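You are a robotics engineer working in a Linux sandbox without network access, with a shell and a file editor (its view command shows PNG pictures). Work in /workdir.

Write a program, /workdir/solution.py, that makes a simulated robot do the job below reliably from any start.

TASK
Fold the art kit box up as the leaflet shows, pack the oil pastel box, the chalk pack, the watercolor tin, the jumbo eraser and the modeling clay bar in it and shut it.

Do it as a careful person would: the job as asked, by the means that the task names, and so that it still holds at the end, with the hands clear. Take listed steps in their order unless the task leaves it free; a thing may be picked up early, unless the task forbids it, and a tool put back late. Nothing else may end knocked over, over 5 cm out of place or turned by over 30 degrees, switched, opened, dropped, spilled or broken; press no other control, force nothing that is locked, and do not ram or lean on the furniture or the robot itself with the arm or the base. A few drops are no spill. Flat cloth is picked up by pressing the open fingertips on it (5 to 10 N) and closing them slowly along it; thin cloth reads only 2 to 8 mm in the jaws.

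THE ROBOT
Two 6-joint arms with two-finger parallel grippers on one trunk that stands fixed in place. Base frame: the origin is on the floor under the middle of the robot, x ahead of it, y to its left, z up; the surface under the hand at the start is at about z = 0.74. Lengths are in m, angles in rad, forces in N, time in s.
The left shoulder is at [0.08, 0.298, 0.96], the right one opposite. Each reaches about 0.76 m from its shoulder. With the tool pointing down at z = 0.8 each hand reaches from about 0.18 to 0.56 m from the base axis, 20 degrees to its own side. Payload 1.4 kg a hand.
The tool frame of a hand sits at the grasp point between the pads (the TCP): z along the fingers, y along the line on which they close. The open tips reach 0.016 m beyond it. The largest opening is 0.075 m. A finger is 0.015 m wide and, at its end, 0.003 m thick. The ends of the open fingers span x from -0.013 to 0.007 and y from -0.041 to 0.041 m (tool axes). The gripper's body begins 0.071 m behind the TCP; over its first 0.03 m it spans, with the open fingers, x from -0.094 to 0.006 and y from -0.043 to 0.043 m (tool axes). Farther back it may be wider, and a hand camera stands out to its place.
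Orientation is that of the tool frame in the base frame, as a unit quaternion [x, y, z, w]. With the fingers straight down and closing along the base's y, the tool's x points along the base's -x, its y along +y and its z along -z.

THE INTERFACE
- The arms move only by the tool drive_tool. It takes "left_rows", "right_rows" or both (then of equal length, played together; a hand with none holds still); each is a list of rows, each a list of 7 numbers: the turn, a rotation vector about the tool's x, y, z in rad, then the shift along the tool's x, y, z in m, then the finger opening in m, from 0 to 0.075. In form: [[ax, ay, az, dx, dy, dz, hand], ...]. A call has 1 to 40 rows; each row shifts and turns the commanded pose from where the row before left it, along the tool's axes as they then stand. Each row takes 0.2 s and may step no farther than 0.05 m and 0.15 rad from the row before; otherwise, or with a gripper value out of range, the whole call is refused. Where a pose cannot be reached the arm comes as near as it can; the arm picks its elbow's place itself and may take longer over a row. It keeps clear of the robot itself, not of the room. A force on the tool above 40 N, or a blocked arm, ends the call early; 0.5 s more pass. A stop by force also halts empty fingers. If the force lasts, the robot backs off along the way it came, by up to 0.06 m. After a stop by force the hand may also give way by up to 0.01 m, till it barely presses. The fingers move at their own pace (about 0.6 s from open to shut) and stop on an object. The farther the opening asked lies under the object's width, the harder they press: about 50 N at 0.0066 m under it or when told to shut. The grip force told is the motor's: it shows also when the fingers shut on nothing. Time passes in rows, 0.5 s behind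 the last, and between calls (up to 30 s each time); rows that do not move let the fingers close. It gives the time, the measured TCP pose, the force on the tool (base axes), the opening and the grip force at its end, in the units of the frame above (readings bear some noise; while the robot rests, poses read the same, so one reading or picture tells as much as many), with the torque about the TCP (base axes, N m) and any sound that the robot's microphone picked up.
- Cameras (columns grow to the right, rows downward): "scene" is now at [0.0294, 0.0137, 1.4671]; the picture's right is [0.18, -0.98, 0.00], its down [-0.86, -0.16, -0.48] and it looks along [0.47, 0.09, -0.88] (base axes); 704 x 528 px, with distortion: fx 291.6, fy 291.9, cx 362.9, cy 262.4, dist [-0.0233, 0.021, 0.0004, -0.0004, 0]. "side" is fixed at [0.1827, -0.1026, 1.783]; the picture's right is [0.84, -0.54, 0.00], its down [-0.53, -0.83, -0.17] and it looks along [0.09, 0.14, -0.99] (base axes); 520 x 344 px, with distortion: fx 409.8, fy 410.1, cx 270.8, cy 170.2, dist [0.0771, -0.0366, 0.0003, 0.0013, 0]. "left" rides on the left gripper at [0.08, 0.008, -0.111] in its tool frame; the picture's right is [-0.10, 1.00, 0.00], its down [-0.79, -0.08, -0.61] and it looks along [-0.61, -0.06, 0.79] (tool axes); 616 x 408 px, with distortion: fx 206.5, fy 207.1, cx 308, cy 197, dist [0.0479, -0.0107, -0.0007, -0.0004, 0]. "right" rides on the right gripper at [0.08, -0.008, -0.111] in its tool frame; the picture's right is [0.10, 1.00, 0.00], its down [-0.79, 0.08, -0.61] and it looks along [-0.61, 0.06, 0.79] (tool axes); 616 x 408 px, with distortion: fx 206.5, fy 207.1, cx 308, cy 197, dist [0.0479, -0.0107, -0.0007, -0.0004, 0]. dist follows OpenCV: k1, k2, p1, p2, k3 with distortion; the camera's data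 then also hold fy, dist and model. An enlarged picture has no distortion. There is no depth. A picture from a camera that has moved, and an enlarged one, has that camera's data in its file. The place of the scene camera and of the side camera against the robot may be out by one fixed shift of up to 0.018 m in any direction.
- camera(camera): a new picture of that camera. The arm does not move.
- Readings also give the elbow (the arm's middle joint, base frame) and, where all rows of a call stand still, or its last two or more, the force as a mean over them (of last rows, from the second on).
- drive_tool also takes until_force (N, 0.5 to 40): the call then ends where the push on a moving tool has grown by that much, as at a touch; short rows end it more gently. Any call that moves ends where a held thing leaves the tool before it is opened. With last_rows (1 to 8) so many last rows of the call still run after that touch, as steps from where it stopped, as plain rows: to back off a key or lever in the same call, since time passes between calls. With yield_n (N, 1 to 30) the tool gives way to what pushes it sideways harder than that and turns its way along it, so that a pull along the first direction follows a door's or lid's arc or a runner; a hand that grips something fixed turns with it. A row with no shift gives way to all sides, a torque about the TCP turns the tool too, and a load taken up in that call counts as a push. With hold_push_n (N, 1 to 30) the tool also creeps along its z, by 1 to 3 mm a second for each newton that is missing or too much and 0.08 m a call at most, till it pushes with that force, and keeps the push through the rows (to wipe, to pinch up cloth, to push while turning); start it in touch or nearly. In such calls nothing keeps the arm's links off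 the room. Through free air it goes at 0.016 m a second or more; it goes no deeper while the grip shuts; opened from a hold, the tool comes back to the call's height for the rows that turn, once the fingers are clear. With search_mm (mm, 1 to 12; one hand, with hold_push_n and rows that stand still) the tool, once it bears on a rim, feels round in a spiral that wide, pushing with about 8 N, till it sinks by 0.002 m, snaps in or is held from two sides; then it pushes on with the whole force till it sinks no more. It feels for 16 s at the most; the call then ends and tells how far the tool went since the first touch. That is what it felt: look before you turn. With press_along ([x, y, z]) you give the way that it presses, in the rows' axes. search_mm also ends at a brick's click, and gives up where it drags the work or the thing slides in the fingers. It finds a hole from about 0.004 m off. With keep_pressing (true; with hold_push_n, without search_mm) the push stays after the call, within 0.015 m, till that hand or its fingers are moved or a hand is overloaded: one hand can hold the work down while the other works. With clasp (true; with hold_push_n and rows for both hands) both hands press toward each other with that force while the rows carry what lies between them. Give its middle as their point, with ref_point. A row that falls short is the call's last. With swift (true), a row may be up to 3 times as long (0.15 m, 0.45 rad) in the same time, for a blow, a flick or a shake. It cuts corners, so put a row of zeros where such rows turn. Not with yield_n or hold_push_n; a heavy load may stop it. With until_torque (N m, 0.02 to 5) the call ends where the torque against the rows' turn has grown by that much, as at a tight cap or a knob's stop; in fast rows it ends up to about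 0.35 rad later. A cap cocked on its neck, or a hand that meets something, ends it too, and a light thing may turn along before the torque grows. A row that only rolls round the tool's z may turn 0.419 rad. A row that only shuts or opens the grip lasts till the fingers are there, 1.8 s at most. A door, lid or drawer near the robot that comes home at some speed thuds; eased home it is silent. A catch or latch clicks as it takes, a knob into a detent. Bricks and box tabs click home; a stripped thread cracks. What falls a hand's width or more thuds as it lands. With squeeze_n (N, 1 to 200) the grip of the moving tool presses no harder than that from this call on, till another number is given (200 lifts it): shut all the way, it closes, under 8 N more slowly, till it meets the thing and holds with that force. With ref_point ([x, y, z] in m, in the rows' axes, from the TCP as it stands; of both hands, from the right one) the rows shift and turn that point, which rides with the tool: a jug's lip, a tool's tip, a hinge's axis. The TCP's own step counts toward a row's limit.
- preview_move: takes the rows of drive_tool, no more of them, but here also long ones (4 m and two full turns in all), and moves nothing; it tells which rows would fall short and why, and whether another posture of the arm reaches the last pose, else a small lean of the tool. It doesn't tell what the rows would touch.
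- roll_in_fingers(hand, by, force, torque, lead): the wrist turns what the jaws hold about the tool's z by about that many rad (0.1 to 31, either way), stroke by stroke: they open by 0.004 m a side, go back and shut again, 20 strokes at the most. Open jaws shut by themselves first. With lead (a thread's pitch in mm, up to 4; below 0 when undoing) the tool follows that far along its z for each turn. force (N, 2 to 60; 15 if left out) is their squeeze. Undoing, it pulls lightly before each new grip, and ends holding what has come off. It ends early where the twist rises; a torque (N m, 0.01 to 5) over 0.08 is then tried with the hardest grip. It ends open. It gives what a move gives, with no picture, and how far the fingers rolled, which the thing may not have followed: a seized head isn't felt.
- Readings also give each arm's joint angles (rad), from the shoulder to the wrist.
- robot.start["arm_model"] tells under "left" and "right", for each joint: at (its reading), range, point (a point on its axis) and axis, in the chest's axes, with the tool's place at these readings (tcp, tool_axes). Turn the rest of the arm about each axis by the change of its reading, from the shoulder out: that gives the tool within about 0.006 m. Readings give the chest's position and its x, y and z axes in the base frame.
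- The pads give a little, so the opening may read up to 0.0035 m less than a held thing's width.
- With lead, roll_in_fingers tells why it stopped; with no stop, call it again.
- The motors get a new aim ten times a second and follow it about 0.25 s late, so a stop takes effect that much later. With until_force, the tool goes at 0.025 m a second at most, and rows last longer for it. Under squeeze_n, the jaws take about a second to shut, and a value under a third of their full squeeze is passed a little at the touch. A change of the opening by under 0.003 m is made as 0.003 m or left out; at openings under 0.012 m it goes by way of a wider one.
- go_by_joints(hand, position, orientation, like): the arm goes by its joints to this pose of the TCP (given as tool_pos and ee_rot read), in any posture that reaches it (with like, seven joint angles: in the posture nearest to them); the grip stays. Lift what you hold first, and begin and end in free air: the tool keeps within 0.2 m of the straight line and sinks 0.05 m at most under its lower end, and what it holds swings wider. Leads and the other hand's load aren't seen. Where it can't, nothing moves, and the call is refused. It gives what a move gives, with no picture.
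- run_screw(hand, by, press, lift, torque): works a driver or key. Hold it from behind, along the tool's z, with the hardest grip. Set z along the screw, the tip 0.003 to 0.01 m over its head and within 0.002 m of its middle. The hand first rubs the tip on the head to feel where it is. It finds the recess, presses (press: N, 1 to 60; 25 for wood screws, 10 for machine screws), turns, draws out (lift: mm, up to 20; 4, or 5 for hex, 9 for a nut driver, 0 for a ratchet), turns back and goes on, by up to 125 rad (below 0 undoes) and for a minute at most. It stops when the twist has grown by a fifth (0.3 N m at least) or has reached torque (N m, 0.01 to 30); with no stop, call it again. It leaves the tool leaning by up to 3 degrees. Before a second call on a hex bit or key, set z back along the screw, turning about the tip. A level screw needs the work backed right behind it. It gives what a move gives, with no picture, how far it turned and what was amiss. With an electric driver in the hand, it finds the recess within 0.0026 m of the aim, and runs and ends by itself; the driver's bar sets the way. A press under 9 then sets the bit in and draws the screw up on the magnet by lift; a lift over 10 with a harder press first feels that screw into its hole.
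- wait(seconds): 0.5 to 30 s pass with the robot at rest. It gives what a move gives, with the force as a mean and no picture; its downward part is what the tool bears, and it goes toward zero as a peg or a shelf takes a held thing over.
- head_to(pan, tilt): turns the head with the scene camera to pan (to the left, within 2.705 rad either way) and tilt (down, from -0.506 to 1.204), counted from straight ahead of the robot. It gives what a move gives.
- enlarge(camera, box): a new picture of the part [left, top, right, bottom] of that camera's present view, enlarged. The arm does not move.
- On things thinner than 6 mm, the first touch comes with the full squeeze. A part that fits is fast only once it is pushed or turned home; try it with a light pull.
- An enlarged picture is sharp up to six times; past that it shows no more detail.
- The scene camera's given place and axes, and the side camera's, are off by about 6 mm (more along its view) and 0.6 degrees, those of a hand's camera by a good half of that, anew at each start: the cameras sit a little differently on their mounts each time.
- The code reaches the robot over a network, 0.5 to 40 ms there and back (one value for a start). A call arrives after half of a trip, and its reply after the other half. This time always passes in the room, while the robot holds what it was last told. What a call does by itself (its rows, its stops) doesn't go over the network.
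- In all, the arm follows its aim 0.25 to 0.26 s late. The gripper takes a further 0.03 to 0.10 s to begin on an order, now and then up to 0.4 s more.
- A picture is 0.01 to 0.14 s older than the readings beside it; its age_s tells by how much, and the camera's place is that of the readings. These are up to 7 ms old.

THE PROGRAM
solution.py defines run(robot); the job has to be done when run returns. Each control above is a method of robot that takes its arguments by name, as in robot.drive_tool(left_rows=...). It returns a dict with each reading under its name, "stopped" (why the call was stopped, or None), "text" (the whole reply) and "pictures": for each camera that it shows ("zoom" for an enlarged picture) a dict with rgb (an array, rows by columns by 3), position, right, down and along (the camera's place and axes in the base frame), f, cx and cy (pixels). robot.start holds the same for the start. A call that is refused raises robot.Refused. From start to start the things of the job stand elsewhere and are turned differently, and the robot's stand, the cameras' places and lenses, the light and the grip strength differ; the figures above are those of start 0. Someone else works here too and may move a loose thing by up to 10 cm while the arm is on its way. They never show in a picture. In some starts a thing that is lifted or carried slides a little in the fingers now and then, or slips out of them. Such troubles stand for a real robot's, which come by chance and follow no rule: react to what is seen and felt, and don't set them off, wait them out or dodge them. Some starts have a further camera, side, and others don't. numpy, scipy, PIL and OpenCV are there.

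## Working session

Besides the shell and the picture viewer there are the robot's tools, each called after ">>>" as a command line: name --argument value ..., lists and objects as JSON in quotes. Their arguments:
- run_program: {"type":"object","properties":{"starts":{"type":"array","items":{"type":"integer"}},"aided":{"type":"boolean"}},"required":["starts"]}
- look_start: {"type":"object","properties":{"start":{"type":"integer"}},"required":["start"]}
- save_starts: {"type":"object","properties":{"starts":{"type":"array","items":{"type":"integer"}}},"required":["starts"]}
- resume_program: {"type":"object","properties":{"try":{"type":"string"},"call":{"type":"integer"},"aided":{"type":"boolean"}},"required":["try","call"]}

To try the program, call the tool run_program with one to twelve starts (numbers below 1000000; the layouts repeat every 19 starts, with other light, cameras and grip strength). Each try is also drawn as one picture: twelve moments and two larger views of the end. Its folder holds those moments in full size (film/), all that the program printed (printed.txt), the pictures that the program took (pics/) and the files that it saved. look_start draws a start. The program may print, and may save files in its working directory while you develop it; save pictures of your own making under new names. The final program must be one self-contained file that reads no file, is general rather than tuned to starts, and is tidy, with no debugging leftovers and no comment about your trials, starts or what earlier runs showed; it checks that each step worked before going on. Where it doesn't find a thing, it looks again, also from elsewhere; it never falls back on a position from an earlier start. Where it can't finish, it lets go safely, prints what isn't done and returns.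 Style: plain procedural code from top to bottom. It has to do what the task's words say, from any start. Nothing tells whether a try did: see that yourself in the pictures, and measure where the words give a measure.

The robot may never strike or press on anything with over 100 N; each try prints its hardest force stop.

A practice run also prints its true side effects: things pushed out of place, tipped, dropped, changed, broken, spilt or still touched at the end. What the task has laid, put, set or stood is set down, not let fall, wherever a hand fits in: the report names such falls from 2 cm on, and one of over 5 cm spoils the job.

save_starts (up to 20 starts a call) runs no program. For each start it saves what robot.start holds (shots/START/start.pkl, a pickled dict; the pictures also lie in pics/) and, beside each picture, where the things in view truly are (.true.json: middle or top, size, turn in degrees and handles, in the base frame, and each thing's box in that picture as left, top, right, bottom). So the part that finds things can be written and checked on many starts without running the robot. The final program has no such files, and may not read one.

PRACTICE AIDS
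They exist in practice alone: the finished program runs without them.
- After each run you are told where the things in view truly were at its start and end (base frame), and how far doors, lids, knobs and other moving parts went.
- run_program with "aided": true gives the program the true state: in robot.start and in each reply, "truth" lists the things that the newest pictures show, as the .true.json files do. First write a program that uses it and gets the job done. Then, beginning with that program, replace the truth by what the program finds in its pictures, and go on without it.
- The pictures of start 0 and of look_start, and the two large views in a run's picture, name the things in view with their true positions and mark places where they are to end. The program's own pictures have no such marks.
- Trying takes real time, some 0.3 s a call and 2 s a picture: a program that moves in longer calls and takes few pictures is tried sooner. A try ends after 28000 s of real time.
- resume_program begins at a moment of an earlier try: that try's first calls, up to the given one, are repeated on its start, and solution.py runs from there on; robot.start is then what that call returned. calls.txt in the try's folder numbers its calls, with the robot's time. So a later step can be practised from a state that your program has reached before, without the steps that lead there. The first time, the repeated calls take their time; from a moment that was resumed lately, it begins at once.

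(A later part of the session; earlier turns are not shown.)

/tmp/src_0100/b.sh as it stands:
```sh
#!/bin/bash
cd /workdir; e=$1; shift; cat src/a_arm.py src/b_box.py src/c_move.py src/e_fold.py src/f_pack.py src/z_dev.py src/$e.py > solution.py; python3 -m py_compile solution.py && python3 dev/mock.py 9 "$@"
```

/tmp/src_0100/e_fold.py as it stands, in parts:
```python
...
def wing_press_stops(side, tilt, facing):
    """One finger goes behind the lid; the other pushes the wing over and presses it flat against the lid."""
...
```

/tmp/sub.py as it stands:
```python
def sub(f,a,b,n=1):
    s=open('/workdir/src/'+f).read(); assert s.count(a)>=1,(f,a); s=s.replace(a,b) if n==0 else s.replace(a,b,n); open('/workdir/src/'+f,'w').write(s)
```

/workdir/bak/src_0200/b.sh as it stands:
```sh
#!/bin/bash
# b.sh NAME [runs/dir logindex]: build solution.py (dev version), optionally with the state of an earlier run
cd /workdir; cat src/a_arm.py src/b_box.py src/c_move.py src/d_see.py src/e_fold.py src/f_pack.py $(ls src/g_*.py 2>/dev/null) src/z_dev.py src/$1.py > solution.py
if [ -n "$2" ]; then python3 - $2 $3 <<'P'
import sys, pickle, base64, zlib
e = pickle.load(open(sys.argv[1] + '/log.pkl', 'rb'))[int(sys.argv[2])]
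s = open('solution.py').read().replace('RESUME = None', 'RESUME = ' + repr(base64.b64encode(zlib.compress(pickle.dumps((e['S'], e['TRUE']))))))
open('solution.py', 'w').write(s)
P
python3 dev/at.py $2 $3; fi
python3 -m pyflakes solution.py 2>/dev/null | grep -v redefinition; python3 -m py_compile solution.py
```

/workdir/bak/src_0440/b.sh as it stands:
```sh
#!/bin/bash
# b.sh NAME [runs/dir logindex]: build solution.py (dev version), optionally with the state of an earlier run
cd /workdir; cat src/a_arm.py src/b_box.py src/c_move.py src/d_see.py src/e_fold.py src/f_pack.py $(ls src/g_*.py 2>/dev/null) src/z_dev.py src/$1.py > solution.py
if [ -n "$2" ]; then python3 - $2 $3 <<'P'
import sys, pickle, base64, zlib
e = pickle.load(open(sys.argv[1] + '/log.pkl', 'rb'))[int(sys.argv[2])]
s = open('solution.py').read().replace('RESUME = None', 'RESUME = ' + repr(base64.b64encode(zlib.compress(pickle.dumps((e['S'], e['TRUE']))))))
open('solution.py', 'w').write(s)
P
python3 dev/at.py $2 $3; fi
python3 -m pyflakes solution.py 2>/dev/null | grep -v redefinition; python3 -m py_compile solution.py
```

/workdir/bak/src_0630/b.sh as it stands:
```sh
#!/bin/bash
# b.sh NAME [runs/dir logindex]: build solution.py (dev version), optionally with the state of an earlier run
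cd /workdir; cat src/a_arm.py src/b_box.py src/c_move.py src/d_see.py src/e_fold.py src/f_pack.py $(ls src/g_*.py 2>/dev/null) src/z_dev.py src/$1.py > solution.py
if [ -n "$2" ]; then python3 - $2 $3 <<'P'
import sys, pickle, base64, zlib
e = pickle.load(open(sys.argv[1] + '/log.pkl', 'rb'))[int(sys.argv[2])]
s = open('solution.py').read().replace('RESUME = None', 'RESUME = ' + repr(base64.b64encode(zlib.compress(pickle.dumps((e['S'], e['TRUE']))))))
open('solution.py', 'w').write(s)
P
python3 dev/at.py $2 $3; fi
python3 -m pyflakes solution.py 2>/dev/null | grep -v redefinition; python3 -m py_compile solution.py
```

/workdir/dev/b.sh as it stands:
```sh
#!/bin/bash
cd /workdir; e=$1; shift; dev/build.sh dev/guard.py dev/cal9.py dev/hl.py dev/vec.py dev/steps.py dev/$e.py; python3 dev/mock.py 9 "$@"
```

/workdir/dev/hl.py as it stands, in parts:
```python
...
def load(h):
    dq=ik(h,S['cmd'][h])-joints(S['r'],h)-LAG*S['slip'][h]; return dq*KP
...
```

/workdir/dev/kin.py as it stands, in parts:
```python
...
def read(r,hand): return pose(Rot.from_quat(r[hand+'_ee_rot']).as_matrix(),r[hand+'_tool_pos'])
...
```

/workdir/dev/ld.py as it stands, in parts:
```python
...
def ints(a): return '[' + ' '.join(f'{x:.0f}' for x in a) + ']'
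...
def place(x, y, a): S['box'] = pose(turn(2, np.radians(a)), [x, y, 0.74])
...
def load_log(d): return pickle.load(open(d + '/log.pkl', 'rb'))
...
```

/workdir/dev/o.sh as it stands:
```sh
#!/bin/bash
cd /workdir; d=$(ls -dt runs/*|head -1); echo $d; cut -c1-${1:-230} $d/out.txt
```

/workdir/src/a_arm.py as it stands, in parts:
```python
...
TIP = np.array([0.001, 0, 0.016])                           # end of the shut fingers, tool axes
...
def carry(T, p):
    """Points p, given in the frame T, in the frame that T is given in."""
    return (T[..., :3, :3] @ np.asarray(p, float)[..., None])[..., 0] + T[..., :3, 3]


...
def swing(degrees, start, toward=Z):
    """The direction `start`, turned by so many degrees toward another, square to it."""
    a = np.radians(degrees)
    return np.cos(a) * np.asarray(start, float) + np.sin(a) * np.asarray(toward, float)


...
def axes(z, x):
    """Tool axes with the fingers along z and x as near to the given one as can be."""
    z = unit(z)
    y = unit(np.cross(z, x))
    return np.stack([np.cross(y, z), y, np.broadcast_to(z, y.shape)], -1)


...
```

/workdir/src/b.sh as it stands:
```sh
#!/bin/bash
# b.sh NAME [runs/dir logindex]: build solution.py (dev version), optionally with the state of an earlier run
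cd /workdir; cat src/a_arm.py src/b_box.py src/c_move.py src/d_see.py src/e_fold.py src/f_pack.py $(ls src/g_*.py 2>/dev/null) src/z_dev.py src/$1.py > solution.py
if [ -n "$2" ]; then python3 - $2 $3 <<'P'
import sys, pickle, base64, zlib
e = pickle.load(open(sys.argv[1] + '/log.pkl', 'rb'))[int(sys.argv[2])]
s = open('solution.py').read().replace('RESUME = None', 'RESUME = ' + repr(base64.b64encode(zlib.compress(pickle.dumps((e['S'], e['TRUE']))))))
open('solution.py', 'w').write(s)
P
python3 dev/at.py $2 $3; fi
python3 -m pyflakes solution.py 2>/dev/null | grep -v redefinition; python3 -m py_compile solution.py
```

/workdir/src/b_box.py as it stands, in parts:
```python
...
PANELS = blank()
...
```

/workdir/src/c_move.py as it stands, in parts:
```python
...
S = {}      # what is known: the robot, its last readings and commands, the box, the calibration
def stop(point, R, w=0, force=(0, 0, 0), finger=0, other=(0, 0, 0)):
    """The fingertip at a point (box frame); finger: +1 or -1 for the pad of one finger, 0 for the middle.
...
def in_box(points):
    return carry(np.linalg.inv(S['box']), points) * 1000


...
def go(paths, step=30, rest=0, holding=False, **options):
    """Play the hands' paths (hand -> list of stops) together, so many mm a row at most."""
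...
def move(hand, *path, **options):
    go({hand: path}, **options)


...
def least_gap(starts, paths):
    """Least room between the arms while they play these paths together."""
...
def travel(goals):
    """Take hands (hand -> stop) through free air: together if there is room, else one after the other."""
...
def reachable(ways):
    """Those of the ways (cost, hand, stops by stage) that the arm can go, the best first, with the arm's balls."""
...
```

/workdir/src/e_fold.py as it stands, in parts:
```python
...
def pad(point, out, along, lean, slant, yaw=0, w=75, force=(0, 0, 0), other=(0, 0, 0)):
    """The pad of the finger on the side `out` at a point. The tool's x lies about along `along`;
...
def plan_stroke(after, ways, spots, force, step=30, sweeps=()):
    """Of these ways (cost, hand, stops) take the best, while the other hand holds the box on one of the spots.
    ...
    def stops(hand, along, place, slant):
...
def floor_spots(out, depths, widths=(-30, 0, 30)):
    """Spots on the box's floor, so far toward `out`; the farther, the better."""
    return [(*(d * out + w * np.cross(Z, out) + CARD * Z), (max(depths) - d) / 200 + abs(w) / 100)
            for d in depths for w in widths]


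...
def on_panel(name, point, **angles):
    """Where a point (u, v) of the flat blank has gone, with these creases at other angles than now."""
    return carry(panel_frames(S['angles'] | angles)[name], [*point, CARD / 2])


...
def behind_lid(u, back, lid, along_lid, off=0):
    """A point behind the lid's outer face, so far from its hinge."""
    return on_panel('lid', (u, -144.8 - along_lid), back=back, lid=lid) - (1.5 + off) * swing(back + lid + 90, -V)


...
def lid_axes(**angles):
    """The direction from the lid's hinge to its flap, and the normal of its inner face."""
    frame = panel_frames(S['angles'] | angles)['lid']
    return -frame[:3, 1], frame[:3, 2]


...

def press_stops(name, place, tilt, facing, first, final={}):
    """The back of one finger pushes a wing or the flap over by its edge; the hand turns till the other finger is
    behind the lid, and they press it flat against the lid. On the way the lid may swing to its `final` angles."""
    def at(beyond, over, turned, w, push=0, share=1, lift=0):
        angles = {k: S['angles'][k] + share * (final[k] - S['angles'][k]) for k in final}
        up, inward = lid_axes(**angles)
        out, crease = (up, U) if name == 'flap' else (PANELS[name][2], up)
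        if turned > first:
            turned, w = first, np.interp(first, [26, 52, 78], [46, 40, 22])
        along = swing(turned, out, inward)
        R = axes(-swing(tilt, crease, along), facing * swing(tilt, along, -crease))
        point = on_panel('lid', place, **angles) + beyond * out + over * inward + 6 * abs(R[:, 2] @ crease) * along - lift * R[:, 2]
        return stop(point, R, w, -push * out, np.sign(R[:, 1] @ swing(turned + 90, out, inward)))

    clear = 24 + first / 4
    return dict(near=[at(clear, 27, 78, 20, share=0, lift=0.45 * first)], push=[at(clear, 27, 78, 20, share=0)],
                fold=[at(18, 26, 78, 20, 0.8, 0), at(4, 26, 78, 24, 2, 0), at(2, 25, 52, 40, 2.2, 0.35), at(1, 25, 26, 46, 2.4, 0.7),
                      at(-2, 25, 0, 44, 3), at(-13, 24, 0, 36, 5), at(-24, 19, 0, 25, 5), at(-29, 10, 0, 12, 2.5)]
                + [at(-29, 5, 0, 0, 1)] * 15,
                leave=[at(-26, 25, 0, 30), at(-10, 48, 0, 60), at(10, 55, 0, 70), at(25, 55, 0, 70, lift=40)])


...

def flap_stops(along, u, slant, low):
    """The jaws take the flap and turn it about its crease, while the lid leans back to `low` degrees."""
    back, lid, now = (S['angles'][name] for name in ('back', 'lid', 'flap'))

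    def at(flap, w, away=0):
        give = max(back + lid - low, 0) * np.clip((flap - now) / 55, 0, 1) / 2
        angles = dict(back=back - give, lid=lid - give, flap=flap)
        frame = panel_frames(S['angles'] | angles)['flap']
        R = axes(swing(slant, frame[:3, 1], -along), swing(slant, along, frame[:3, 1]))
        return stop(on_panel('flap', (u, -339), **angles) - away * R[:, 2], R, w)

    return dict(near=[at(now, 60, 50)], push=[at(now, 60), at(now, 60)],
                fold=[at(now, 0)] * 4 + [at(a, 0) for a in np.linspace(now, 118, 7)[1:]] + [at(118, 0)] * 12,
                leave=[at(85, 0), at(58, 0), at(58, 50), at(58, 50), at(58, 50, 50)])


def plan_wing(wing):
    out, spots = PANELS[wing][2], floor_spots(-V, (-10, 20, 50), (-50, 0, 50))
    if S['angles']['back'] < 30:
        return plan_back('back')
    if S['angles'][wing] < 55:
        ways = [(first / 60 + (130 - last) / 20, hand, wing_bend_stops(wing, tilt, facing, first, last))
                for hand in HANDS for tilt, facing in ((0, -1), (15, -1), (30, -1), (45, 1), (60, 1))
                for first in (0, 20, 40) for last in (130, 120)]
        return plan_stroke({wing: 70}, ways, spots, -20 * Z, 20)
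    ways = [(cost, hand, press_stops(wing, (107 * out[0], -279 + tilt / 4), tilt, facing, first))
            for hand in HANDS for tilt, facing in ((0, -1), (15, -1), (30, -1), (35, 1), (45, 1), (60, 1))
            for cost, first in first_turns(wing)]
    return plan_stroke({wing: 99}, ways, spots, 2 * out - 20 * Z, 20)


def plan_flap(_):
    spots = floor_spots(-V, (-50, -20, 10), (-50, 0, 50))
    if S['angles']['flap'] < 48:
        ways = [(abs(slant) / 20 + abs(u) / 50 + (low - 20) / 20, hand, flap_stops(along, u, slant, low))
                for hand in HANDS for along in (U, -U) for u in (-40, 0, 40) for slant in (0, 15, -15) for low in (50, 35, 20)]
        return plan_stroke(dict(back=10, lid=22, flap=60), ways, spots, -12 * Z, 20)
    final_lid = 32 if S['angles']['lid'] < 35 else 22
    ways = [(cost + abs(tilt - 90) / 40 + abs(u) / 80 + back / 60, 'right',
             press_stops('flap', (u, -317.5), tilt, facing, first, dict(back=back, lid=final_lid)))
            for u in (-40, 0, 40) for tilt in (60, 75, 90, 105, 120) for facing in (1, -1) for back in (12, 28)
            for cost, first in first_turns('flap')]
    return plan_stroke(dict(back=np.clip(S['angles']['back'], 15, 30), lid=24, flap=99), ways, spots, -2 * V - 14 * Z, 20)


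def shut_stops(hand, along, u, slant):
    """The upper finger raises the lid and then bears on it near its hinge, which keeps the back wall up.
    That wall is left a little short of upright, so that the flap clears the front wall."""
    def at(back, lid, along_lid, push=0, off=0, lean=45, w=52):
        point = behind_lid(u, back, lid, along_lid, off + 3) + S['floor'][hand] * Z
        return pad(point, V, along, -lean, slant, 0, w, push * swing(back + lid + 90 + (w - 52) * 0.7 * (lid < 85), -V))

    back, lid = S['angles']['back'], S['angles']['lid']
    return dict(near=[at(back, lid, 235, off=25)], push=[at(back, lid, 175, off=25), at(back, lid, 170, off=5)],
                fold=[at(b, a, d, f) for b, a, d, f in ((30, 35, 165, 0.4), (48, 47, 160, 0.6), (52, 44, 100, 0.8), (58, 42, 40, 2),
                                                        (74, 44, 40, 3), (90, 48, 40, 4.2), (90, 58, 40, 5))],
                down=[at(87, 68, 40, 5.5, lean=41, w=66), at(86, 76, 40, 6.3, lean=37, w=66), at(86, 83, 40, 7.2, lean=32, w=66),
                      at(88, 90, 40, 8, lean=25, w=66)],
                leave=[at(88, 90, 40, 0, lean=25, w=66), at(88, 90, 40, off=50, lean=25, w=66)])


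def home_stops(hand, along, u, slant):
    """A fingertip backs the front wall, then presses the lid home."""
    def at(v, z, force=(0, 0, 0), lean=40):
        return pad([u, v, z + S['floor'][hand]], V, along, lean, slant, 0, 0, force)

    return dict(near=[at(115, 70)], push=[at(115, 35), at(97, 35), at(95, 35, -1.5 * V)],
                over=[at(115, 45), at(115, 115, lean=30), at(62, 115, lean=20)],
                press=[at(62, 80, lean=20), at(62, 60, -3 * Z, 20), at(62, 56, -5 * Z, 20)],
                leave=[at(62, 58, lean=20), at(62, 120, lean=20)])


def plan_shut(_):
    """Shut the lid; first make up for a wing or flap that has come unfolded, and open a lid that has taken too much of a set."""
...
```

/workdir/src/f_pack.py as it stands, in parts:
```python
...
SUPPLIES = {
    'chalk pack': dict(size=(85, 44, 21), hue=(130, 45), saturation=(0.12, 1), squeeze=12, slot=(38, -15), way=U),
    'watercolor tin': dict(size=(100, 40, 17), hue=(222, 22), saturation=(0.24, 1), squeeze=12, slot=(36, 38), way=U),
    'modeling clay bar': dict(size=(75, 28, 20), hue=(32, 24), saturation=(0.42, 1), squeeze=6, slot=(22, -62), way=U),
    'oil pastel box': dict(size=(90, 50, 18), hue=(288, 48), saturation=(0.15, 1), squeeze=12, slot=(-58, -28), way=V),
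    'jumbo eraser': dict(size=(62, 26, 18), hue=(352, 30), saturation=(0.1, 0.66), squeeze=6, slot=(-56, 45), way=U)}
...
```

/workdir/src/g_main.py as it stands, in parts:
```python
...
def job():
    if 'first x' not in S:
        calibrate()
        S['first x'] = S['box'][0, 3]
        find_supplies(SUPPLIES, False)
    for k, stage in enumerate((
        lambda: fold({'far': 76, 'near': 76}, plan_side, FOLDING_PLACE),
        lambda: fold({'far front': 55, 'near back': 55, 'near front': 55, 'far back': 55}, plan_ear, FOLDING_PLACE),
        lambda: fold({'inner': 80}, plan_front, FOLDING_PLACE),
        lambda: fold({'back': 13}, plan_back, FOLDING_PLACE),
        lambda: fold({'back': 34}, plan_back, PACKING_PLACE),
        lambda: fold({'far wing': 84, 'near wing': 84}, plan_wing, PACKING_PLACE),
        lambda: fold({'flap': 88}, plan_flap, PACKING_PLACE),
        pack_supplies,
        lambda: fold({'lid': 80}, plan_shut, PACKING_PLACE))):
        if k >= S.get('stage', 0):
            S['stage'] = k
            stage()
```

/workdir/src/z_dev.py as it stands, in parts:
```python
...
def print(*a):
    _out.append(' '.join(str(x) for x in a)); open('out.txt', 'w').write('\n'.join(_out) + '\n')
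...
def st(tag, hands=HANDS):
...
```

```bash
cd /workdir && grep "^6[67] " runs/097_start9/out.txt | cut -c1-200; cat > src/x13.py <<'E'
def main():
    plan = plan_shut('lid'); right, left = plan['right'], plan['left']
    travel({'right': right['near'][0], 'left': left['near'][0]})
    go({'right': right['push'], 'left': left['push']}, 15); st('push')
    move('right', *right['fold'], step=15); st('lid')
    for p in right['down'][:3]:
        move('right', p, step=3, rest=2); st('down')
    move('left', *left['over']); st('over')
    R = left['press'][0]['T'][:3, :3]; R = S['box'][:3, :3].T @ R
    def at(z, f=0): return stop([0, 66, z], R, 0, -f * Z)
    move('left', at(80), at(56, 2), step=5, rest=3); st('touch')
    move('right', right['leave'][0], step=5, rest=3); st('right loose')
    move('left', at(52, 4), step=5, rest=3); st('press')
    move('left', at(56, 1), at(64), step=5, rest=3); st('lift')
    move('left', at(48, 11), step=5, rest=6); st('press hard')
    move('right', right['leave'][1], step=15, rest=3); st('right off')
    for z in (52, 60, 75): move('left', at(z), step=5, rest=3); st('lift')
CRUTCH = 0
E
src/b.sh x13 runs/097_start9 58
```

```text
66 over |l [0 58 110] e[0 -4 -5] F[-0 1 1] w0 |r [20 -60 53] e[-0 -6 -8] F[-0 -0 -6] w67 |box [4 -12 1] -31 0 near_back=92
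67 press |l [-6 60 47] e[-6 -2 -9] F[0 1 -2] w0 |r [20 -60 53] e[-0 -6 -8] F[-0 -0 -5] w67 |box [4 -12 1] -31 0 
log 58 enlarge None -> call ['634', '890.9', 's', 'enlarge']
```

>>> resume_program --try "runs/097_start9" --call 634 --aided true

```text
start 9: the program ran to its end; ended at 927 s after 32 calls; force stops 0; side effects: art box lid is still touched; picture: runs/098_start9/film.png
truly, at the start (base frame, m): art kit box middle [0.394, -0.123, 0.741], turned 172.0 degrees; oil pastel box middle [0.494, 0.243, 0.754], turned -76.0 degrees; art kit box inside top [0.394, -0.125, 0.743], turned 172.0 degrees; chalk pack middle [0.416, 0.239, 0.755], turned -80.0 degrees; watercolor tin middle [0.347, 0.213, 0.753], turned -76.0 degrees; jumbo eraser middle [0.281, 0.212, 0.754], turned -80.0 degrees; modeling clay bar middle [0.227, 0.188, 0.755], turned -76.0 degrees; art kit box right side middle [0.257, -0.105, 0.741], turned to 0.0 degrees (shut 90.0, open 0.0); art kit box right front ear middle [0.273, 0.012, 0.741], turned to -0.0 degrees (shut 90.0, open 0.0); art kit box front wall middle [0.41, -0.006, 0.741], turned to -0.0 degrees (shut 90.0, open 0.0); art kit box wall top middle [0.414, 0.024, 0.741], turned to -0.0 degrees (shut 90.0, open 0.0); supplies mat middle [0.366, 0.223, 0.742], turned -78.0 degrees; art kit box right back ear middle [0.242, -0.221, 0.741], turned to 0.0 degrees (shut 90.0, open 0.0); art kit box inner wall middle [0.418, 0.053, 0.741], turned to -0.0 degrees (shut 90.0, open 0.0); art kit box back wall middle [0.378, -0.24, 0.741], turned to -0.0 degrees (shut 90.0, open 0.0); art kit box left front ear middle [0.546, -0.025, 0.741], turned to -0.0 degrees (shut 90.0, open 0.0)
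truly, at the end (base frame, m): art kit box middle [0.413, -0.09, 0.741], turned 149.0 degrees; oil pastel box middle [0.494, 0.243, 0.754], turned -76.0 degrees; art kit box inside top [0.412, -0.091, 0.743], turned 149.0 degrees; chalk pack middle [0.416, 0.239, 0.755], turned -80.0 degrees; watercolor tin middle [0.347, 0.213, 0.753], turned -76.0 degrees; jumbo eraser middle [0.281, 0.212, 0.754], turned -80.0 degrees; modeling clay bar middle [0.227, 0.188, 0.755], turned -76.0 degrees; art kit box wall top middle [0.459, -0.014, 0.795], turned to 81.0 degrees (shut 90.0, open 0.0); art kit box lid flap middle [0.453, -0.023, 0.787], turned to 97.3 degrees (shut 90.0, open 0.0); art kit box inner wall middle [0.457, -0.017, 0.77], turned to 98.1 degrees (shut 90.0, open 0.0); art kit box front wall middle [0.46, -0.011, 0.768], turned to 89.5 degrees (shut 90.0, open 0.0); art kit box back wall middle [0.365, -0.169, 0.768], turned to 87.3 degrees (shut 90.0, open 0.0); art kit box lid middle [0.409, -0.096, 0.802], turned to 87.7 degrees (shut 90.0, open 0.0); art kit box right front ear middle [0.388, 0.029, 0.768], turned to 89.6 degrees (shut 90.0, open 0.0); art kit box left front ear middle [0.529, -0.056, 0.768], turned to 89.6 degrees (shut 90.0, open 0.0); art kit box left back ear middle [0.438, -0.208, 0.768], turned to 89.4 degrees (shut 90.0, open 0.0)
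truly, parts that move: art kit box right side turns from 90 (shut) to 0 (open) degrees: 0 at the start, 0 to 89.6 on the way, 89.4 at the end; art kit box right front ear turns from 90 (shut) to 0 (open) degrees: -0 at the start, -0 to 89.6 on the way, 89.6 at the end; art kit box front wall turns from 90 (shut) to 0 (open) degrees: -0 at the start, -0 to 89.6 on the way, 89.5 at the end; art kit box wall top turns from 90 (shut) to 0 (open) degrees: -0 at the start, -0 to 81 on the way, 81 at the end; art kit box right back ear turns from 90 (shut) to 0 (open) degrees: 0 at the start, 0 to 89.4 on the way, 89.4 at the end; art kit box inner wall turns from 90 (shut) to 0 (open) degrees: -0 at the start, -0 to 98.4 on the way, 98.1 at the end; art kit box back wall turns from 90 (shut) to 0 (open) degrees: -0 at the start, -0 to 90.5 on the way, 87.3 at the end; art kit box left front ear turns from 90 (shut) to 0 (open) degrees: -0 at the start, -0 to 89.6 on the way, 89.6 at the end
```

```bash
cd /workdir && dev/o.sh 200; cat > dev/lid.py <<'E'
import pickle,glob,os,sys
d=max(glob.glob('runs/*'),key=os.path.getmtime) if len(sys.argv)<2 else sys.argv[1]
for i,e in enumerate(pickle.load(open(d+'/log.pkl','rb'))):
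    r=e['r']; T={t['name'].replace('art kit box ',''):t for t in r.get('truth') or []}
    if 'lid' in T and T['lid']['now']>58: print(i, r.get('time'), *[f"{k}={T[k]['now']}" for k in ('back wall','lid','lid flap','left back ear') if k in T])
E
python3 dev/lid.py
```

```text
runs/098_start9
2 push |l [-4 87 28] e[-4 -8 -7] F[-0 0 2] w0 |r [19 -293 94] e[-1 0 0] F[-0 -0 0] w52 |box [3 -8 2] -32 0 lid=22
3 lid |l [-5 87 28] e[-5 -8 -7] F[-0 1 2] w0 |r [20 -61 76] e[-0 -1 -4] F[-0 1 -3] w52 |box [5 -8 1] -31 0 far_back=90 back=90 lid=58
4 down |l [-5 87 28] e[-5 -8 -7] F[-0 0 2] w0 |r [21 -58 74] e[1 2 -2] F[-0 -0 -4] w66 |box [5 -8 1] -31 0 lid=62
5 down |l [-5 87 28] e[-5 -8 -7] F[-0 0 2] w0 |r [21 -58 68] e[1 1 -4] F[-0 -1 -4] w66 |box [5 -8 1] -31 0 back=88 lid=74
6 down |l [-5 87 28] e[-5 -8 -7] F[-0 1 2] w0 |r [20 -61 58] e[0 -4 -9] F[-0 -2 -3] w66 |box [4 -11 1] -31 0 back=87 lid=89
7 over |l [-2 59 110] e[-2 -3 -5] F[-1 1 2] w0 |r [21 -61 58] e[1 -4 -10] F[-0 -2 -3] w66 |box [4 -12 1] -31 0 near_back=89
8 touch |l [-2 66 49] e[-2 0 -7] F[0 0 -1] w0 |r [20 -64 55] e[0 -7 -12] F[-0 -1 -2] w66 |box [3 -14 1] -31 0 lid=94
9 right loose |l [-2 66 49] e[-2 0 -7] F[0 0 -1] w0 |r [21 -53 61] e[1 1 0] F[0 0 -0] w66 |box [3 -14 1] -31 0 
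10 press |l [-2 67 47] e[-2 1 -5] F[0 0 -4] w0 |r [21 -53 61] e[1 1 0] F[0 0 -0] w66 |box [3 -14 1] -31 0 
11 lift |l [-0 67 61] e[-0 1 -3] F[0 -0 -0] w0 |r [21 -53 61] e[1 1 0] F[0 0 -0] w66 |box [3 -14 1] -31 0 lid=91
12 press hard |l [-1 68 47] e[-1 2 -1] F[1 -0 -12] w0 |r [21 -52 61] e[1 1 0] F[0 0 -0] w66 |box [3 -14 1] -31 0 back=89 lid=94
13 right off |l [-1 68 47] e[-1 2 -1] F[1 -0 -12] w0 |r [22 -56 110] e[2 -0 -1] F[-0 0 -0] w66 |box [3 -14 1] -31 0 flap=99
14 lift |l [-1 69 48] e[-1 3 -4] F[0 -0 0] w0 |r [22 -56 110] e[2 -0 -1] F[-0 0 0] w66 |box [3 -14 1] -31 0 flap=97
15 lift |l [-0 68 55] e[-0 2 -5] F[0 -0 -0] w0 |r [22 -55 110] e[2 -0 -1] F[-0 0 0] w66 |box [3 -14 1] -31 0 back=88 lid=92
16 lift |l [-0 69 68] e[-0 3 -7] F[0 -0 0] w0 |r [22 -55 110] e[2 -0 -1] F[-0 0 0] w66 |box [4 -15 1] -31 0 lid=88
end t 927.1
box 0.413 -0.090 -31 far=90 near=89 far_front=90 near_front=90 far_back=89 near_back=89 front=90 top=81 inner=98 back=87 lid=88 far_wing=97 near_wing=98 flap=97 {'kit': '[413 -90]', 'pastel': '[494 24
3 903.4 back wall=90.5 lid=58.2 lid flap=97.8 left back ear=90.0
4 905.0 back wall=90.4 lid=61.9 lid flap=97.7 left back ear=90.0
5 906.1 back wall=88.5 lid=73.7 lid flap=97.6 left back ear=89.5
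6 907.2 back wall=87.4 lid=88.8 lid flap=97.4 left back ear=89.5
7 909.0 back wall=87.4 lid=89.4 lid flap=97.4 left back ear=89.5
8 912.7 back wall=87.8 lid=93.7 lid flap=97.3 left back ear=89.7
9 914.4 back wall=87.8 lid=93.7 lid flap=97.3 left back ear=89.7
10 915.8 back wall=88.2 lid=94.2 lid flap=97.3 left back ear=90.2
11 917.5 back wall=87.5 lid=90.6 lid flap=97.3 left back ear=89.5
12 920.0 back wall=88.9 lid=93.5 lid flap=98.7 left back ear=89.5
13 922.0 back wall=88.9 lid=93.6 lid flap=98.9 left back ear=89.5
14 923.9 back wall=88.6 lid=93.6 lid flap=97.3 left back ear=89.5
15 925.4 back wall=87.6 lid=92.2 lid flap=97.3 left back ear=89.5
16 927.1 back wall=87.3 lid=87.7 lid flap=97.3 left back ear=89.4
```

```bash
cd /workdir && sed -n 356,415p bak/src_0630/e_fold.py; grep -n -B3 -A16 "tuck" runs/094_start18/out.txt | cut -c1-215 | tail -34
```

```text
def shut_stops(hand, along, u, slant):
    """The upper finger bears on the lid near its hinge, which keeps the back wall up; the lower one ends behind that wall."""
    def at(back, lid, along_lid, push=0, off=0, lean=45, backing=0):
        point = behind_lid(u, back, lid, along_lid, off + 3) + S['floor'][hand] * Z
        return pad(point, V, along, -lean, slant, 0, 52, push * swing(back + lid + 90, -V), backing * V)

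    back, lid = S['angles']['back'], S['angles']['lid']
    return dict(near=[at(back, lid, 235, off=25)], push=[at(back, lid, 175, off=25), at(back, lid, 170, off=5)],
                fold=[at(b, a, d, f) for b, a, d, f in ((30, 35, 165, 0.4), (48, 47, 160, 0.6), (52, 44, 100, 0.8), (58, 42, 40, 2),
                                                        (74, 44, 40, 3), (90, 48, 40, 4.2), (90, 58, 40, 5))],
                back=[at(90, 58, 40, 3, backing=2), at(90, 58, 40, 3, backing=4), at(90, 60, 40, 4, backing=7),
                      at(90, 69, 40, 6.5, lean=41, backing=7), at(90, 80, 40, 7.5, lean=36, backing=7)], down=[at(90, 90, 40, 8, lean=25)],
                leave=[at(90, 90, 40, 0, lean=25), at(90, 90, 40, off=50, lean=25)])


def tuck_stops(hand, along, u, slant):
    """A fingertip backs the front wall, then pushes the flap in behind it and presses the lid down."""
    def at(point, force=(0, 0, 0), lean=48):
        return pad(np.add(point, S['floor'][hand] * Z), V, along, lean, slant, 0, 0, force)

    def on_flap(lid, flap, push=0, off=0):
        outward = -swing(180 + lid + flap, -V)
        point = on_panel('flap', (u, -317.5 - 28), back=90, lid=lid, flap=flap) + (3 + off) * outward
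        return at(point, -push * outward)

    now = S['angles']['flap']
    return dict(near=[at([u, 115, 70])], back=[at([u, 115, 35]), at([u, 97, 35]), at([u, 95, 35], -1.5 * V)],
                over=[at([u, 140, 45]), at([u, 155, 100]), at([u, 130, 160]), on_flap(60, now, off=12)],
                fold=[on_flap(60, now + 10, 2), on_flap(60, 85, 5.5), on_flap(61, 104, 7), on_flap(70, 106, 7), on_flap(80, 106, 7)],
                off=[on_flap(80, 100, 4), at([u, 105, 72]), at([u, 105, 115], lean=30), at([u, 65, 115], lean=20)],
                press=[at([u, 65, 85], lean=20), at([u, 65, 60], -4 * Z, 20), at([u, 65, 56], -7 * Z, 20)],
                leave=[at([u, 65, 58], lean=20), at([u, 65, 120], lean=20)])


def plan_shut(_):
    options = [(abs(slant) / 20 + abs(u) / 40, along, u, slant) for along in (U, -U) for u in (-20, 0, 20) for slant in (0, 12, -12, 24, -24)]
    right, left = (reachable([(cost, hand, stops(hand, *rest)) for cost, *rest in options])[0]
                   for hand, stops in (('right', shut_stops), ('left', tuck_stops)))
    return dict(cost=right[0] + left[0], right=right[2], left=left[2], after=dict(back=89, lid=92, flap=87))


def shut(right, left, **_):
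    for w in (right, left): print('plan', ints(in_box(carry(w['fold'][0]['T'], TIP))), (S['box'][:3, :3].T @ w['fold'][0]['T'][:3, [0, 2]]).T.round(2).tolist())
    travel({'right': right['near'][0], 'left': left['near'][0]})
    go({'right': right['push'], 'left': left['back']}, 15); st('push')
    move('right', *right['fold'], step=15, rest=2); st('lid')
    move('left', *left['over']); st('over')
    for p, q in zip(left['fold'], right['back']):
        go({'left': [p], 'right': [q]}, 8, rest=2); st('tuck')
    go({'left': left['off'], 'right': right['down']}, 12); st('off')
    move('left', *left['press'], step=5, rest=15); st('press')
    go({'left': left['leave'], 'right': right['leave']}, 15); st('leave')
281:453 tuck |l [-10 63 104] e[-10 -13 -17] F[1 -1 1] w0 |r [1 -52 86] e[1 8 6] F[-0 2 -2] w51 |box [8 44 1] -21 0 
282:454 tuck |l [-13 44 106] e[-13 -26 -7] F[2 -1 1] w0 |r [0 -46 86] e[0 13 8] F[-0 2 -0] w51 |box [8 50 1] -21 0 far_back=96 near_back=94
283:455 tuck |l [-12 46 93] e[-12 -30 6] F[1 -1 1] w0 |r [0 -40 85] e[0 15 12] F[-0 4 -6] w52 |box [7 56 1] -21 0 
284:456 tuck |l [-10 46 73] e[-10 -32 16] F[2 -1 0] w0 |r [1 -35 83] e[1 18 17] F[0 5 -9] w52 |box [7 63 1] -21 0 back=67
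285-457 off |l [-1 65 116] e[-1 0 -0] F[1 -1 -2] w0 |r [-4 -72 35] e[-4 -20 -24] F[-1 1 -2] w51 |box [7 65 1] -22 0 far_back=87 near_back=88 back=51 lid=55
286-458 press |l [-21 75 21] e[-21 10 -36] F[1 0 0] w0 |r [-5 -72 35] e[-5 -20 -24] F[-0 0 -1] w51 |box [7 65 1] -22 0 
287-459 leave |l [-1 68 114] e[-1 3 -7] F[1 -1 0] w0 |r [-0 -57 106] e[-0 -5 -3] F[-0 0 1] w51 |box [7 65 1] -21 0 lid=52
288-look 33 @464 m0.94 0.451 -0.041 -22 back=51(52) lid=53(52) flap=32(32) far_front=96(90) near_front=100(90) | err [0 1] -0.7
289-== 1262.5 lid move
290-plan carry left [-112 20 76]
291-466 left |l [-112 -35 74] e[-2 2 -3] F[1 -1 -1] w30 |box [5 -44 1] -25 0 
292-look 34 @470 m0.87 0.428 -0.089 -26 far_front=96(90) near_front=100(90) | err [0 -1] -1.0
293-== 1287.1 lid {'back': 89, 'lid': 92, 'flap': 87}
294-plan [0 -230 157] [[-1.0, -0.0, 0.0], [-0.0, 0.71, -0.71]]
295-plan [0 86 139] [[-0.91, 0.0, -0.41], [0.27, -0.74, -0.61]]
296-472 push |l [-4 92 29] e[-4 -3 -7] F[1 -1 1] w0 |box [7 8 1] -25 0 
297-473 lid |l [0 110 25] e[0 15 -11] F[2 -5 -1] w0 |r [1 -69 87] e[1 -9 7] F[0 13 -12] w52 |box [10 26 1] -25 0 far_back=102 near_back=96 front=90 back=66 lid=58
298-474 over |l [0 86 152] e[0 -0 -5] F[2 -1 -0] w0 |r [-0 -60 84] e[-0 -0 5] F[0 5 -7] w52 |box [8 36 1] -25 0 near_back=98
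299:475 tuck |l [-4 87 127] e[-4 1 -13] F[1 -1 -0] w0 |r [-0 -57 85] e[-0 3 5] F[0 3 -3] w52 |box [9 40 1] -25 0 front=90
300:476 tuck |l [-12 63 104] e[-12 -14 -17] F[1 -1 1] w0 |r [1 -53 85] e[1 7 5] F[-0 3 -2] w52 |box [9 45 1] -25 0 far_back=100
301:477 tuck |l [-15 42 105] e[-15 -28 -8] F[1 -1 2] w0 |r [2 -47 86] e[2 12 8] F[-0 3 -1] w52 |box [9 50 1] -25 0 far_back=98 near_back=95
302:478 tuck |l [-14 44 93] e[-14 -32 6] F[1 -1 1] w0 |r [2 -40 85] e[2 16 12] F[0 4 -5] w52 |box [9 57 1] -25 0 
303:479 tuck |l [-11 45 70] e[-11 -33 13] F[1 -1 1] w0 |r [3 -35 82] e[3 18 16] F[0 5 -9] w52 |box [8 63 1] -24 0 
304-480 off |l [-2 67 110] e[-2 2 -6] F[1 -1 -1] w0 |r [-9 -77 32] e[-9 -25 -27] F[-0 0 -1] w52 |box [7 66 1] -24 0 far_back=87 near_back=88 back=50 lid=55
305-481 press |l [-28 75 21] e[-28 10 -36] F[1 -0 -1] w0 |r [-9 -76 32] e[-9 -25 -27] F[-0 0 -1] w52 |box [7 66 1] -24 0 
306-482 leave |l [-0 69 116] e[-0 4 -5] F[2 -2 -1] w0 |r [1 -57 105] e[1 -6 -4] F[-1 0 2] w52 |box [8 67 1] -24 0 back=52 lid=52
307-look 35 @487 m0.94 0.457 -0.035 -25 back=49(52) lid=55(52) flap=41(32) far_front=104(90) near_front=100(90) | err [1 1] -0.6
308-== 1331.9 lid move
309-plan carry left [-112 20 76]
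310-489 left |l [-114 -47 75] e[-2 4 -1] F[1 -1 -2] w30 |box [5 -61 1] -26 0 
311-look 36 @493 m0.87 0.425 -0.098 -27 back=54(51) lid=48(52) flap=38(32) far_front=104(90) near_front=100(90) | err [0 -1] -0.7
312-TROUBLE 493 could not fold: lid
313-end t 1358.5
314-box 0.435 -0.093 -26 far=89 near=91 far_front=90 near_front=90 far_back=87 near_back=88 front=90 top=84 inner=95 back=51 lid=52 far_wing=97 near_wing=96 flap=32 {'kit': '[435 -93]', 'pastel': '[363 -92]', 'chalk
```

```bash
cd /workdir && grep -n "==.* lid\|^== .*flap" runs/094_start18/out.txt | cut -c1-120; sed -n '/^39[0-9] /,/^420 /p' runs/094_start18/out.txt | cut -c1-215 | head -34
```

```text
158:== 841.6 flap {'back': 12, 'lid': 24, 'flap': 62}
221:== 1043.1 lid move
225:== 1059.3 lid {'back': 89, 'lid': 92, 'flap': 87}
240:== 1108.3 lid {'back': 89, 'lid': 92, 'flap': 87}
255:== 1151.4 lid {'back': 89, 'lid': 92, 'flap': 87}
270:== 1195.1 lid move
274:== 1219.0 lid {'back': 89, 'lid': 92, 'flap': 87}
289:== 1262.5 lid move
293:== 1287.1 lid {'back': 89, 'lid': 92, 'flap': 87}
308:== 1331.9 lid move
394 push |l [-5 92 32] e[-5 -3 -4] F[1 -1 1] w0 |r [17 -303 70] e[-3 -1 -2] F[0 0 -0] w52 |box [8 6 1] -19 0 
395 lid |l [-5 91 32] e[-5 -4 -4] F[1 -1 1] w0 |r [18 -58 77] e[-2 2 -2] F[-0 1 -3] w52 |box [8 5 1] -19 0 far_back=90 back=90 lid=56
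396 over |l [-1 88 137] e[-1 -2 -5] F[1 -0 0] w0 |r [18 -58 77] e[-2 2 -3] F[-0 1 -3] w52 |box [8 5 1] -19 0 near_back=90 flap=57
397 tuck |l [-2 80 118] e[-2 -1 -9] F[0 -0 -0] w0 |r [18 -57 77] e[-2 3 -3] F[-0 1 -1] w52 |box [8 5 1] -19 0 lid=57 flap=79
398 tuck |l [-3 70 110] e[-3 -6 -11] F[-0 -2 -0] w0 |r [18 -55 77] e[-2 5 -3] F[-0 2 0] w52 |box [8 6 1] -19 0 flap=98
399 tuck |l [-8 57 105] e[-8 -13 -8] F[1 -3 1] w0 |r [19 -50 80] e[-1 9 2] F[-0 4 -0] w52 |box [7 11 1] -18 0 lid=53 flap=119
400 tuck |l [-9 57 86] e[-9 -18 -1] F[1 -3 1] w0 |r [18 -46 76] e[-2 10 3] F[-0 5 -4] w52 |box [6 13 1] -17 0 lid=60 flap=126
401 tuck |l [-9 59 65] e[-9 -20 8] F[1 -3 1] w0 |r [18 -43 70] e[-2 10 4] F[0 5 -6] w52 |box [6 13 1] -17 0 lid=68 flap=130
402 off |l [-10 99 97] e[-10 34 -19] F[2 -6 1] w0 |r [19 -50 73] e[-1 1 15] F[1 3 -15] w52 |box [6 13 1] -17 0 back=85 flap=67
403 press |l [-9 80 42] e[-9 15 -15] F[1 -2 -4] w0 |r [19 -46 64] e[-1 6 5] F[1 -0 -10] w52 |box [6 13 1] -17 0 back=86 lid=80 flap=103
404 leave |l [-1 69 113] e[-1 4 -8] F[1 -1 1] w0 |r [16 -54 106] e[-4 -2 -3] F[0 -1 1] w52 |box [7 10 1] -18 0 far_back=89 near_back=89 back=76 lid=56 far_wing=97 flap=71
look 29 @408 m0.96 0.428 -0.076 -19 back=51(76) lid=45(46) flap=74(71) far_front=96(90) far_back=80(89) | err [0 -1] -0.4
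== 1108.3 lid {'back': 89, 'lid': 92, 'flap': 87}
plan [-0 -230 157] [[-1.0, -0.0, 0.0], [0.0, 0.71, -0.71]]
plan [-0 77 121] [[-0.98, -0.0, -0.21], [0.14, -0.74, -0.65]]
410 push |l [-3 91 33] e[-3 -4 -3] F[1 -1 1] w0 |box [8 5 1] -18 0 far=89 lid=46
411 lid |l [-3 91 33] e[-3 -4 -3] F[1 -1 1] w0 |r [-1 -60 78] e[-1 1 -2] F[-0 1 -3] w52 |box [8 5 1] -18 0 back=84 lid=65
412 over |l [-1 88 128] e[-1 -1 -6] F[1 0 1] w0 |r [-1 -59 77] e[-1 1 -2] F[-0 1 -3] w52 |box [8 5 1] -18 0 
413 tuck |l [-2 73 115] e[-2 -4 -6] F[0 -0 0] w0 |r [-1 -59 75] e[-1 2 -4] F[-0 1 -0] w51 |box [8 5 1] -18 0 lid=68 flap=75
414 tuck |l [-3 69 111] e[-3 -7 -9] F[-0 -2 -1] w0 |r [-1 -58 75] e[-1 2 -4] F[-0 3 1] w52 |box [7 6 1] -18 0 flap=88
415 tuck |l [-7 59 106] e[-7 -10 -8] F[1 -4 1] w0 |r [-0 -52 78] e[-0 7 -0] F[-1 4 0] w51 |box [8 12 1] -17 0 back=86 lid=61 flap=118
416 tuck |l [-9 58 90] e[-9 -17 3] F[2 -4 1] w0 |r [-0 -47 76] e[-0 9 3] F[-0 5 -4] w52 |box [8 12 1] -17 0 far_back=90 back=90 flap=129
417 tuck |l [-9 58 66] e[-9 -20 9] F[1 -3 1] w0 |r [-1 -44 70] e[-1 9 4] F[0 5 -5] w52 |box [8 12 1] -17 0 near_back=90 lid=69 flap=133
418 off |l [-1 65 115] e[-1 -0 -1] F[0 -0 -0] w0 |r [1 -47 61] e[1 5 2] F[0 -1 -8] w52 |box [7 14 1] -17 0 back=87 lid=85 flap=62
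419 press |l [-1 66 59] e[-1 1 3] F[1 -1 -8] w0 |r [1 -49 56] e[1 3 -3] F[0 -2 -6] w52 |box [7 14 1] -17 0 lid=91 flap=6
420 leave |l [-0 65 115] e[-0 0 -6] F[0 -0 1] w0 |r [-4 -52 108] e[-4 0 -1] F[0 -1 2] w51 |box [7 14 1] -17 0 back=86 lid=74 flap=30
```

```bash
cd /workdir && mkdir -p bak/src_0815 && cp src/* bak/src_0815/ && python3 - <<'E'
s=open('/workdir/src/e_fold.py').read()
a=s.index('def press_stops'); b=s.index('def flap_stops')
s=s[:a]+'''def wing_press_stops(name, tilt, facing, first):
    """The back of one finger pushes a wing upright by its edge; the hand, turned by `first` degrees at the start,
    turns till the other finger is behind the lid, and they press the wing flat against the lid."""
    out, (up, inward) = PANELS[name][2], lid_axes()
    root = on_panel('lid', (107 * out[0], -279 + tilt / 4))

    def at(beyond, over, turned, w, push=0, lift=0):
        if turned > first:
            turned, w = first, np.interp(first, [26, 52, 78], [46, 40, 22])
        along = swing(turned, out, inward)
        R = axes(-swing(tilt, up, along), facing * swing(tilt, along, -up))
        point = root + beyond * out + over * inward + 6 * abs(R[:, 2] @ up) * along - lift * R[:, 2]
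        return stop(point, R, w, -push * out, np.sign(R[:, 1] @ swing(turned + 90, out, inward)))

    return dict(near=[at(44, 27, 78, 20, lift=35)], push=[at(44, 27, 78, 20)],
                fold=[at(18, 26, 78, 20, 0.8), at(4, 26, 78, 24, 2), at(2, 25, 52, 40, 2.2), at(1, 25, 26, 46, 2.4),
                      at(-2, 25, 0, 44, 3), at(-13, 24, 0, 36, 5), at(-24, 19, 0, 25, 5.5), at(-29, 10, 0, 12, 3.5)]
                + [at(-29, 5, 0, 0, 1.5)] * 15,
                leave=[at(-26, 25, 0, 30), at(-10, 48, 0, 60), at(10, 55, 0, 70), at(25, 55, 0, 70, lift=40)])


'''+s[b:]
a=s.index("    ways = [(cost, hand, press_stops(wing"); b=s.index("    return plan_stroke({wing: 99}")
s=s[:a]+'''    ways = [(max(3 * (95 - S['angles'][wing]) - first, 0) / 15 + first / 200, hand, wing_press_stops(wing, tilt, facing, first))
            for hand in HANDS for tilt, facing in ((0, -1), (15, -1), (30, -1), (35, 1), (45, 1), (60, 1))
            for first in (78, 60, 40, 10)]
'''+s[b:]
a=s.index('def plan_flap')
s=s[:a]+'''def plan_flap(_):
    ways = [(abs(slant) / 20 + abs(u) / 50 + (low - 20) / 20, hand, flap_stops(along, u, slant, low))
            for hand in HANDS for along in (U, -U) for u in (-40, 0, 40) for slant in (0, 15, -15) for low in (50, 35, 20)]
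    return plan_stroke(dict(back=5, lid=22, flap=58), ways, floor_spots(-V, (-50, -20, 10), (-50, 0, 50)), -12 * Z, 20)


def reopen_stops(hand, along, u, slant):
    """The shut fingers push a lid that has sprung up back from inside and lay it flat."""
    def at(back, lid, lean, push=0, off=0):
        point = behind_lid(u, back, lid, 75, -3 - off) + S['floor'][hand] * Z
        return pad(point, V, along, lean, slant, 0, 0, -push * swing(back + lid + 90, -V))

    back, lid = S['angles']['back'], S['angles']['lid']
    lean = np.clip(back + lid - 40, 25, 65)
    return dict(near=[at(back, lid, lean, off=70)], push=[at(back, lid, lean, off=15)],
                fold=[at(back / 2, lid, (lean + 25) / 2, 1.5), at(2, lid - 8, 25, 2), at(0, 20, 20, 3.5)] + [at(0, 3, 18, 5)] * 8,
                leave=[at(0, 20, 20, 1), at(15, 30, 28), at(15, 30, 28, off=60)])


def shut_stops(hand, along, u, slant):
    """The upper finger raises the lid and then bears on it near its hinge, which keeps the back wall up."""
    def at(back, lid, along_lid, push=0, off=0, lean=45, w=52, ahead=0):
        point = behind_lid(u, back, lid, along_lid, off + 3) + S['floor'][hand] * Z
        return pad(point, V, along, -lean, slant, 0, w, push * swing(back + lid + 90, -V) + ahead * V)

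    back, lid = S['angles']['back'], S['angles']['lid']
    return dict(near=[at(back, lid, 235, off=25)], push=[at(back, lid, 175, off=25), at(back, lid, 170, off=5)],
                fold=[at(b, a, d, f) for b, a, d, f in ((30, 35, 165, 0.4), (48, 47, 160, 0.6), (52, 44, 100, 0.8), (58, 42, 38, 2),
                                                        (74, 44, 36, 3), (90, 48, 36, 4.4), (90, 56, 38, 5))],
                dip=[at(89, 68, 40, 5.3, lean=41, w=62)],
                down=[at(89, 68, 40, 5.8, lean=41, w=62, ahead=1), at(89, 76, 40, 8.5, lean=37, w=66, ahead=1.5),
                      at(89, 84, 40, 11, lean=32, w=66, ahead=2), at(89, 90, 40, 12, lean=27, w=66, ahead=2)],
                stay=[at(89, 90, 40, 9, lean=27, w=66)],
                leave=[at(89, 90, 40, 0, lean=27, w=66), at(89, 90, 40, off=50, lean=27, w=66)])


def guide_stops(hand, along, u, slant):
    """The fingers back the front wall; then the back of one guides the flap in behind that wall, and they press the lid home."""
    def at(v, z, w=0, lean=25, push=0, press=0):
        return pad([u, v, z + S['floor'][hand]], -V, along, -lean, slant, 0, w, [0, -push, -press])

    return dict(near=[at(115, 70, 0, 40)], push=[at(115, 37, 0, 40), at(99, 37, 0, 40), at(98, 37, 0, 40, 0.8)],
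                dip=[at(130, 45, 0, 40), at(135, 68, 68)],
                sweep=[at(105, 68, 68), at(88, 68, 68, push=1.2)],
                down=[at(74, 68, 68, push=2), at(75, 68, 68, push=2), at(77, 68, 68, push=1.8), at(78, 68, 68, push=1.6)],
                stay=[at(88, 68, 68, push=0.5), at(110, 75, 68), at(110, 115), at(64, 115)],
                press=[at(64, 75), at(64, 58, press=3), at(64, 54, press=7)],
                leave=[at(64, 58), at(64, 120)])


def plan_shut(_):
    """Shut the lid; first open one that has sprung up again, and make up for a wing or flap that has come unfolded."""
    def ways(hands, stops):
        return [(abs(slant) / 20 + abs(u) / 40, hand, stops(hand, along, u, slant))
                for hand in hands for along in (U, -U) for u in (-20, 0, 20) for slant in (0, 12, -12, 24, -24)]

    wing = min(('far wing', 'near wing'), key=S['angles'].get)
    if S['angles']['lid'] > 38:
        return plan_stroke(dict(back=8, lid=28), ways(HANDS, reopen_stops), floor_spots(V, (20, 50), (-60, 0, 60)), V - 10 * Z, 15)
    if S['angles'][wing] < 84:
        return plan_wing(wing)
    if S['angles']['flap'] < 48:
        return plan_flap('flap')
    right, left = reachable(ways(['right'], shut_stops))[0], reachable(ways(['left'], guide_stops))[0]
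    return dict(action=shut, cost=right[0] + left[0], right=right[2], left=left[2], after=dict(back=88, lid=94, flap=86))


def shut(right, left, **_):
    def both(stage, step, rest=0):
        go({'right': right[stage], 'left': left[stage]}, step, rest); st(stage)

    for w in (right, left): print('plan', ints(in_box(carry(w['push'][0]['T'], TIP))), (S['box'][:3, :3].T @ w['down'][0]['T'][:3, [0, 2]]).T.round(2).tolist())
    travel({'right': right['near'][0], 'left': left['near'][0]})
    both('push', 15)
    move('right', *right['fold'], step=15); st('lid')
    both('dip', 12, 2)
    move('left', *left['sweep'], step=6); st('sweep')
    for p, q in zip(right['down'], left['down']):
        go({'right': [p], 'left': [q]}, 3, 2); st('down')
    both('stay', 8)
    move('left', *left['press'], step=5, rest=4); st('press')
    both('leave', 15)
'''
open('/workdir/src/e_fold.py','w').write(s)
exec(open('/tmp/sub.py').read())
sub('g_main.py',"{'flap': 88}","{'flap': 48}")
E
cat > /tmp/t28.py <<'E'
exec(open('/workdir/dev/ld.py').read())
L=load_log('runs/097_start9'); S.update(L[40]['S']); S['failures']=0
A=dict(S['angles'])
def o(T): return (S['box'][:3,:3].T@T[:3,[0,2]]).T.round(1).tolist()
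for pl in ((0.417,-0.076,-31),(0.42,-0.08,-26),(0.435,-0.075,-18),(0.40,-0.1,-18),(0.44,-0.1,-22)):
    place(*pl); S['angles']=dict(A); S['packed']=set(); s=''
    try:
        p=plan_shut('lid'); s+=f"{p['cost']:.1f} {o(p['left']['down'][0]['T'])} gap {least_gap({h:p[h]['near'][0] for h in HANDS},{h:p[h]['down'] for h in HANDS}):.3f}"
    except Trouble: s+='--'
    for packed in (set(),set(SUPPLIES)):
      S['angles']=A|dict(back=51,lid=56); S['packed']=packed
      try:
        p=plan_shut('lid'); s+=f" | {p['cost']:.1f} {p['hand']} {o(p['stops']['fold'][0]['T'])} {p['spot']}"
      except Trouble: s+=' | --'
    print(pl,s)
E
python3 /tmp/t28.py
```

```text
(0.417, -0.076, -31) -- | -- | --
(0.42, -0.08, -26) 1.9 [[-1.0, -0.0, -0.2], [0.2, -0.4, -0.9]] gap 0.115 | -- | --
(0.435, -0.075, -18) 0.5 [[-1.0, 0.0, 0.0], [-0.0, -0.4, -0.9]] gap 0.118 | -- | --
(0.4, -0.1, -18) 1.1 [[-1.0, 0.0, 0.0], [-0.0, -0.4, -0.9]] gap 0.115 | -- | --
(0.44, -0.1, -22) 1.2 [[-1.0, -0.0, -0.2], [0.2, -0.4, -0.9]] gap 0.114 | -- | --
```

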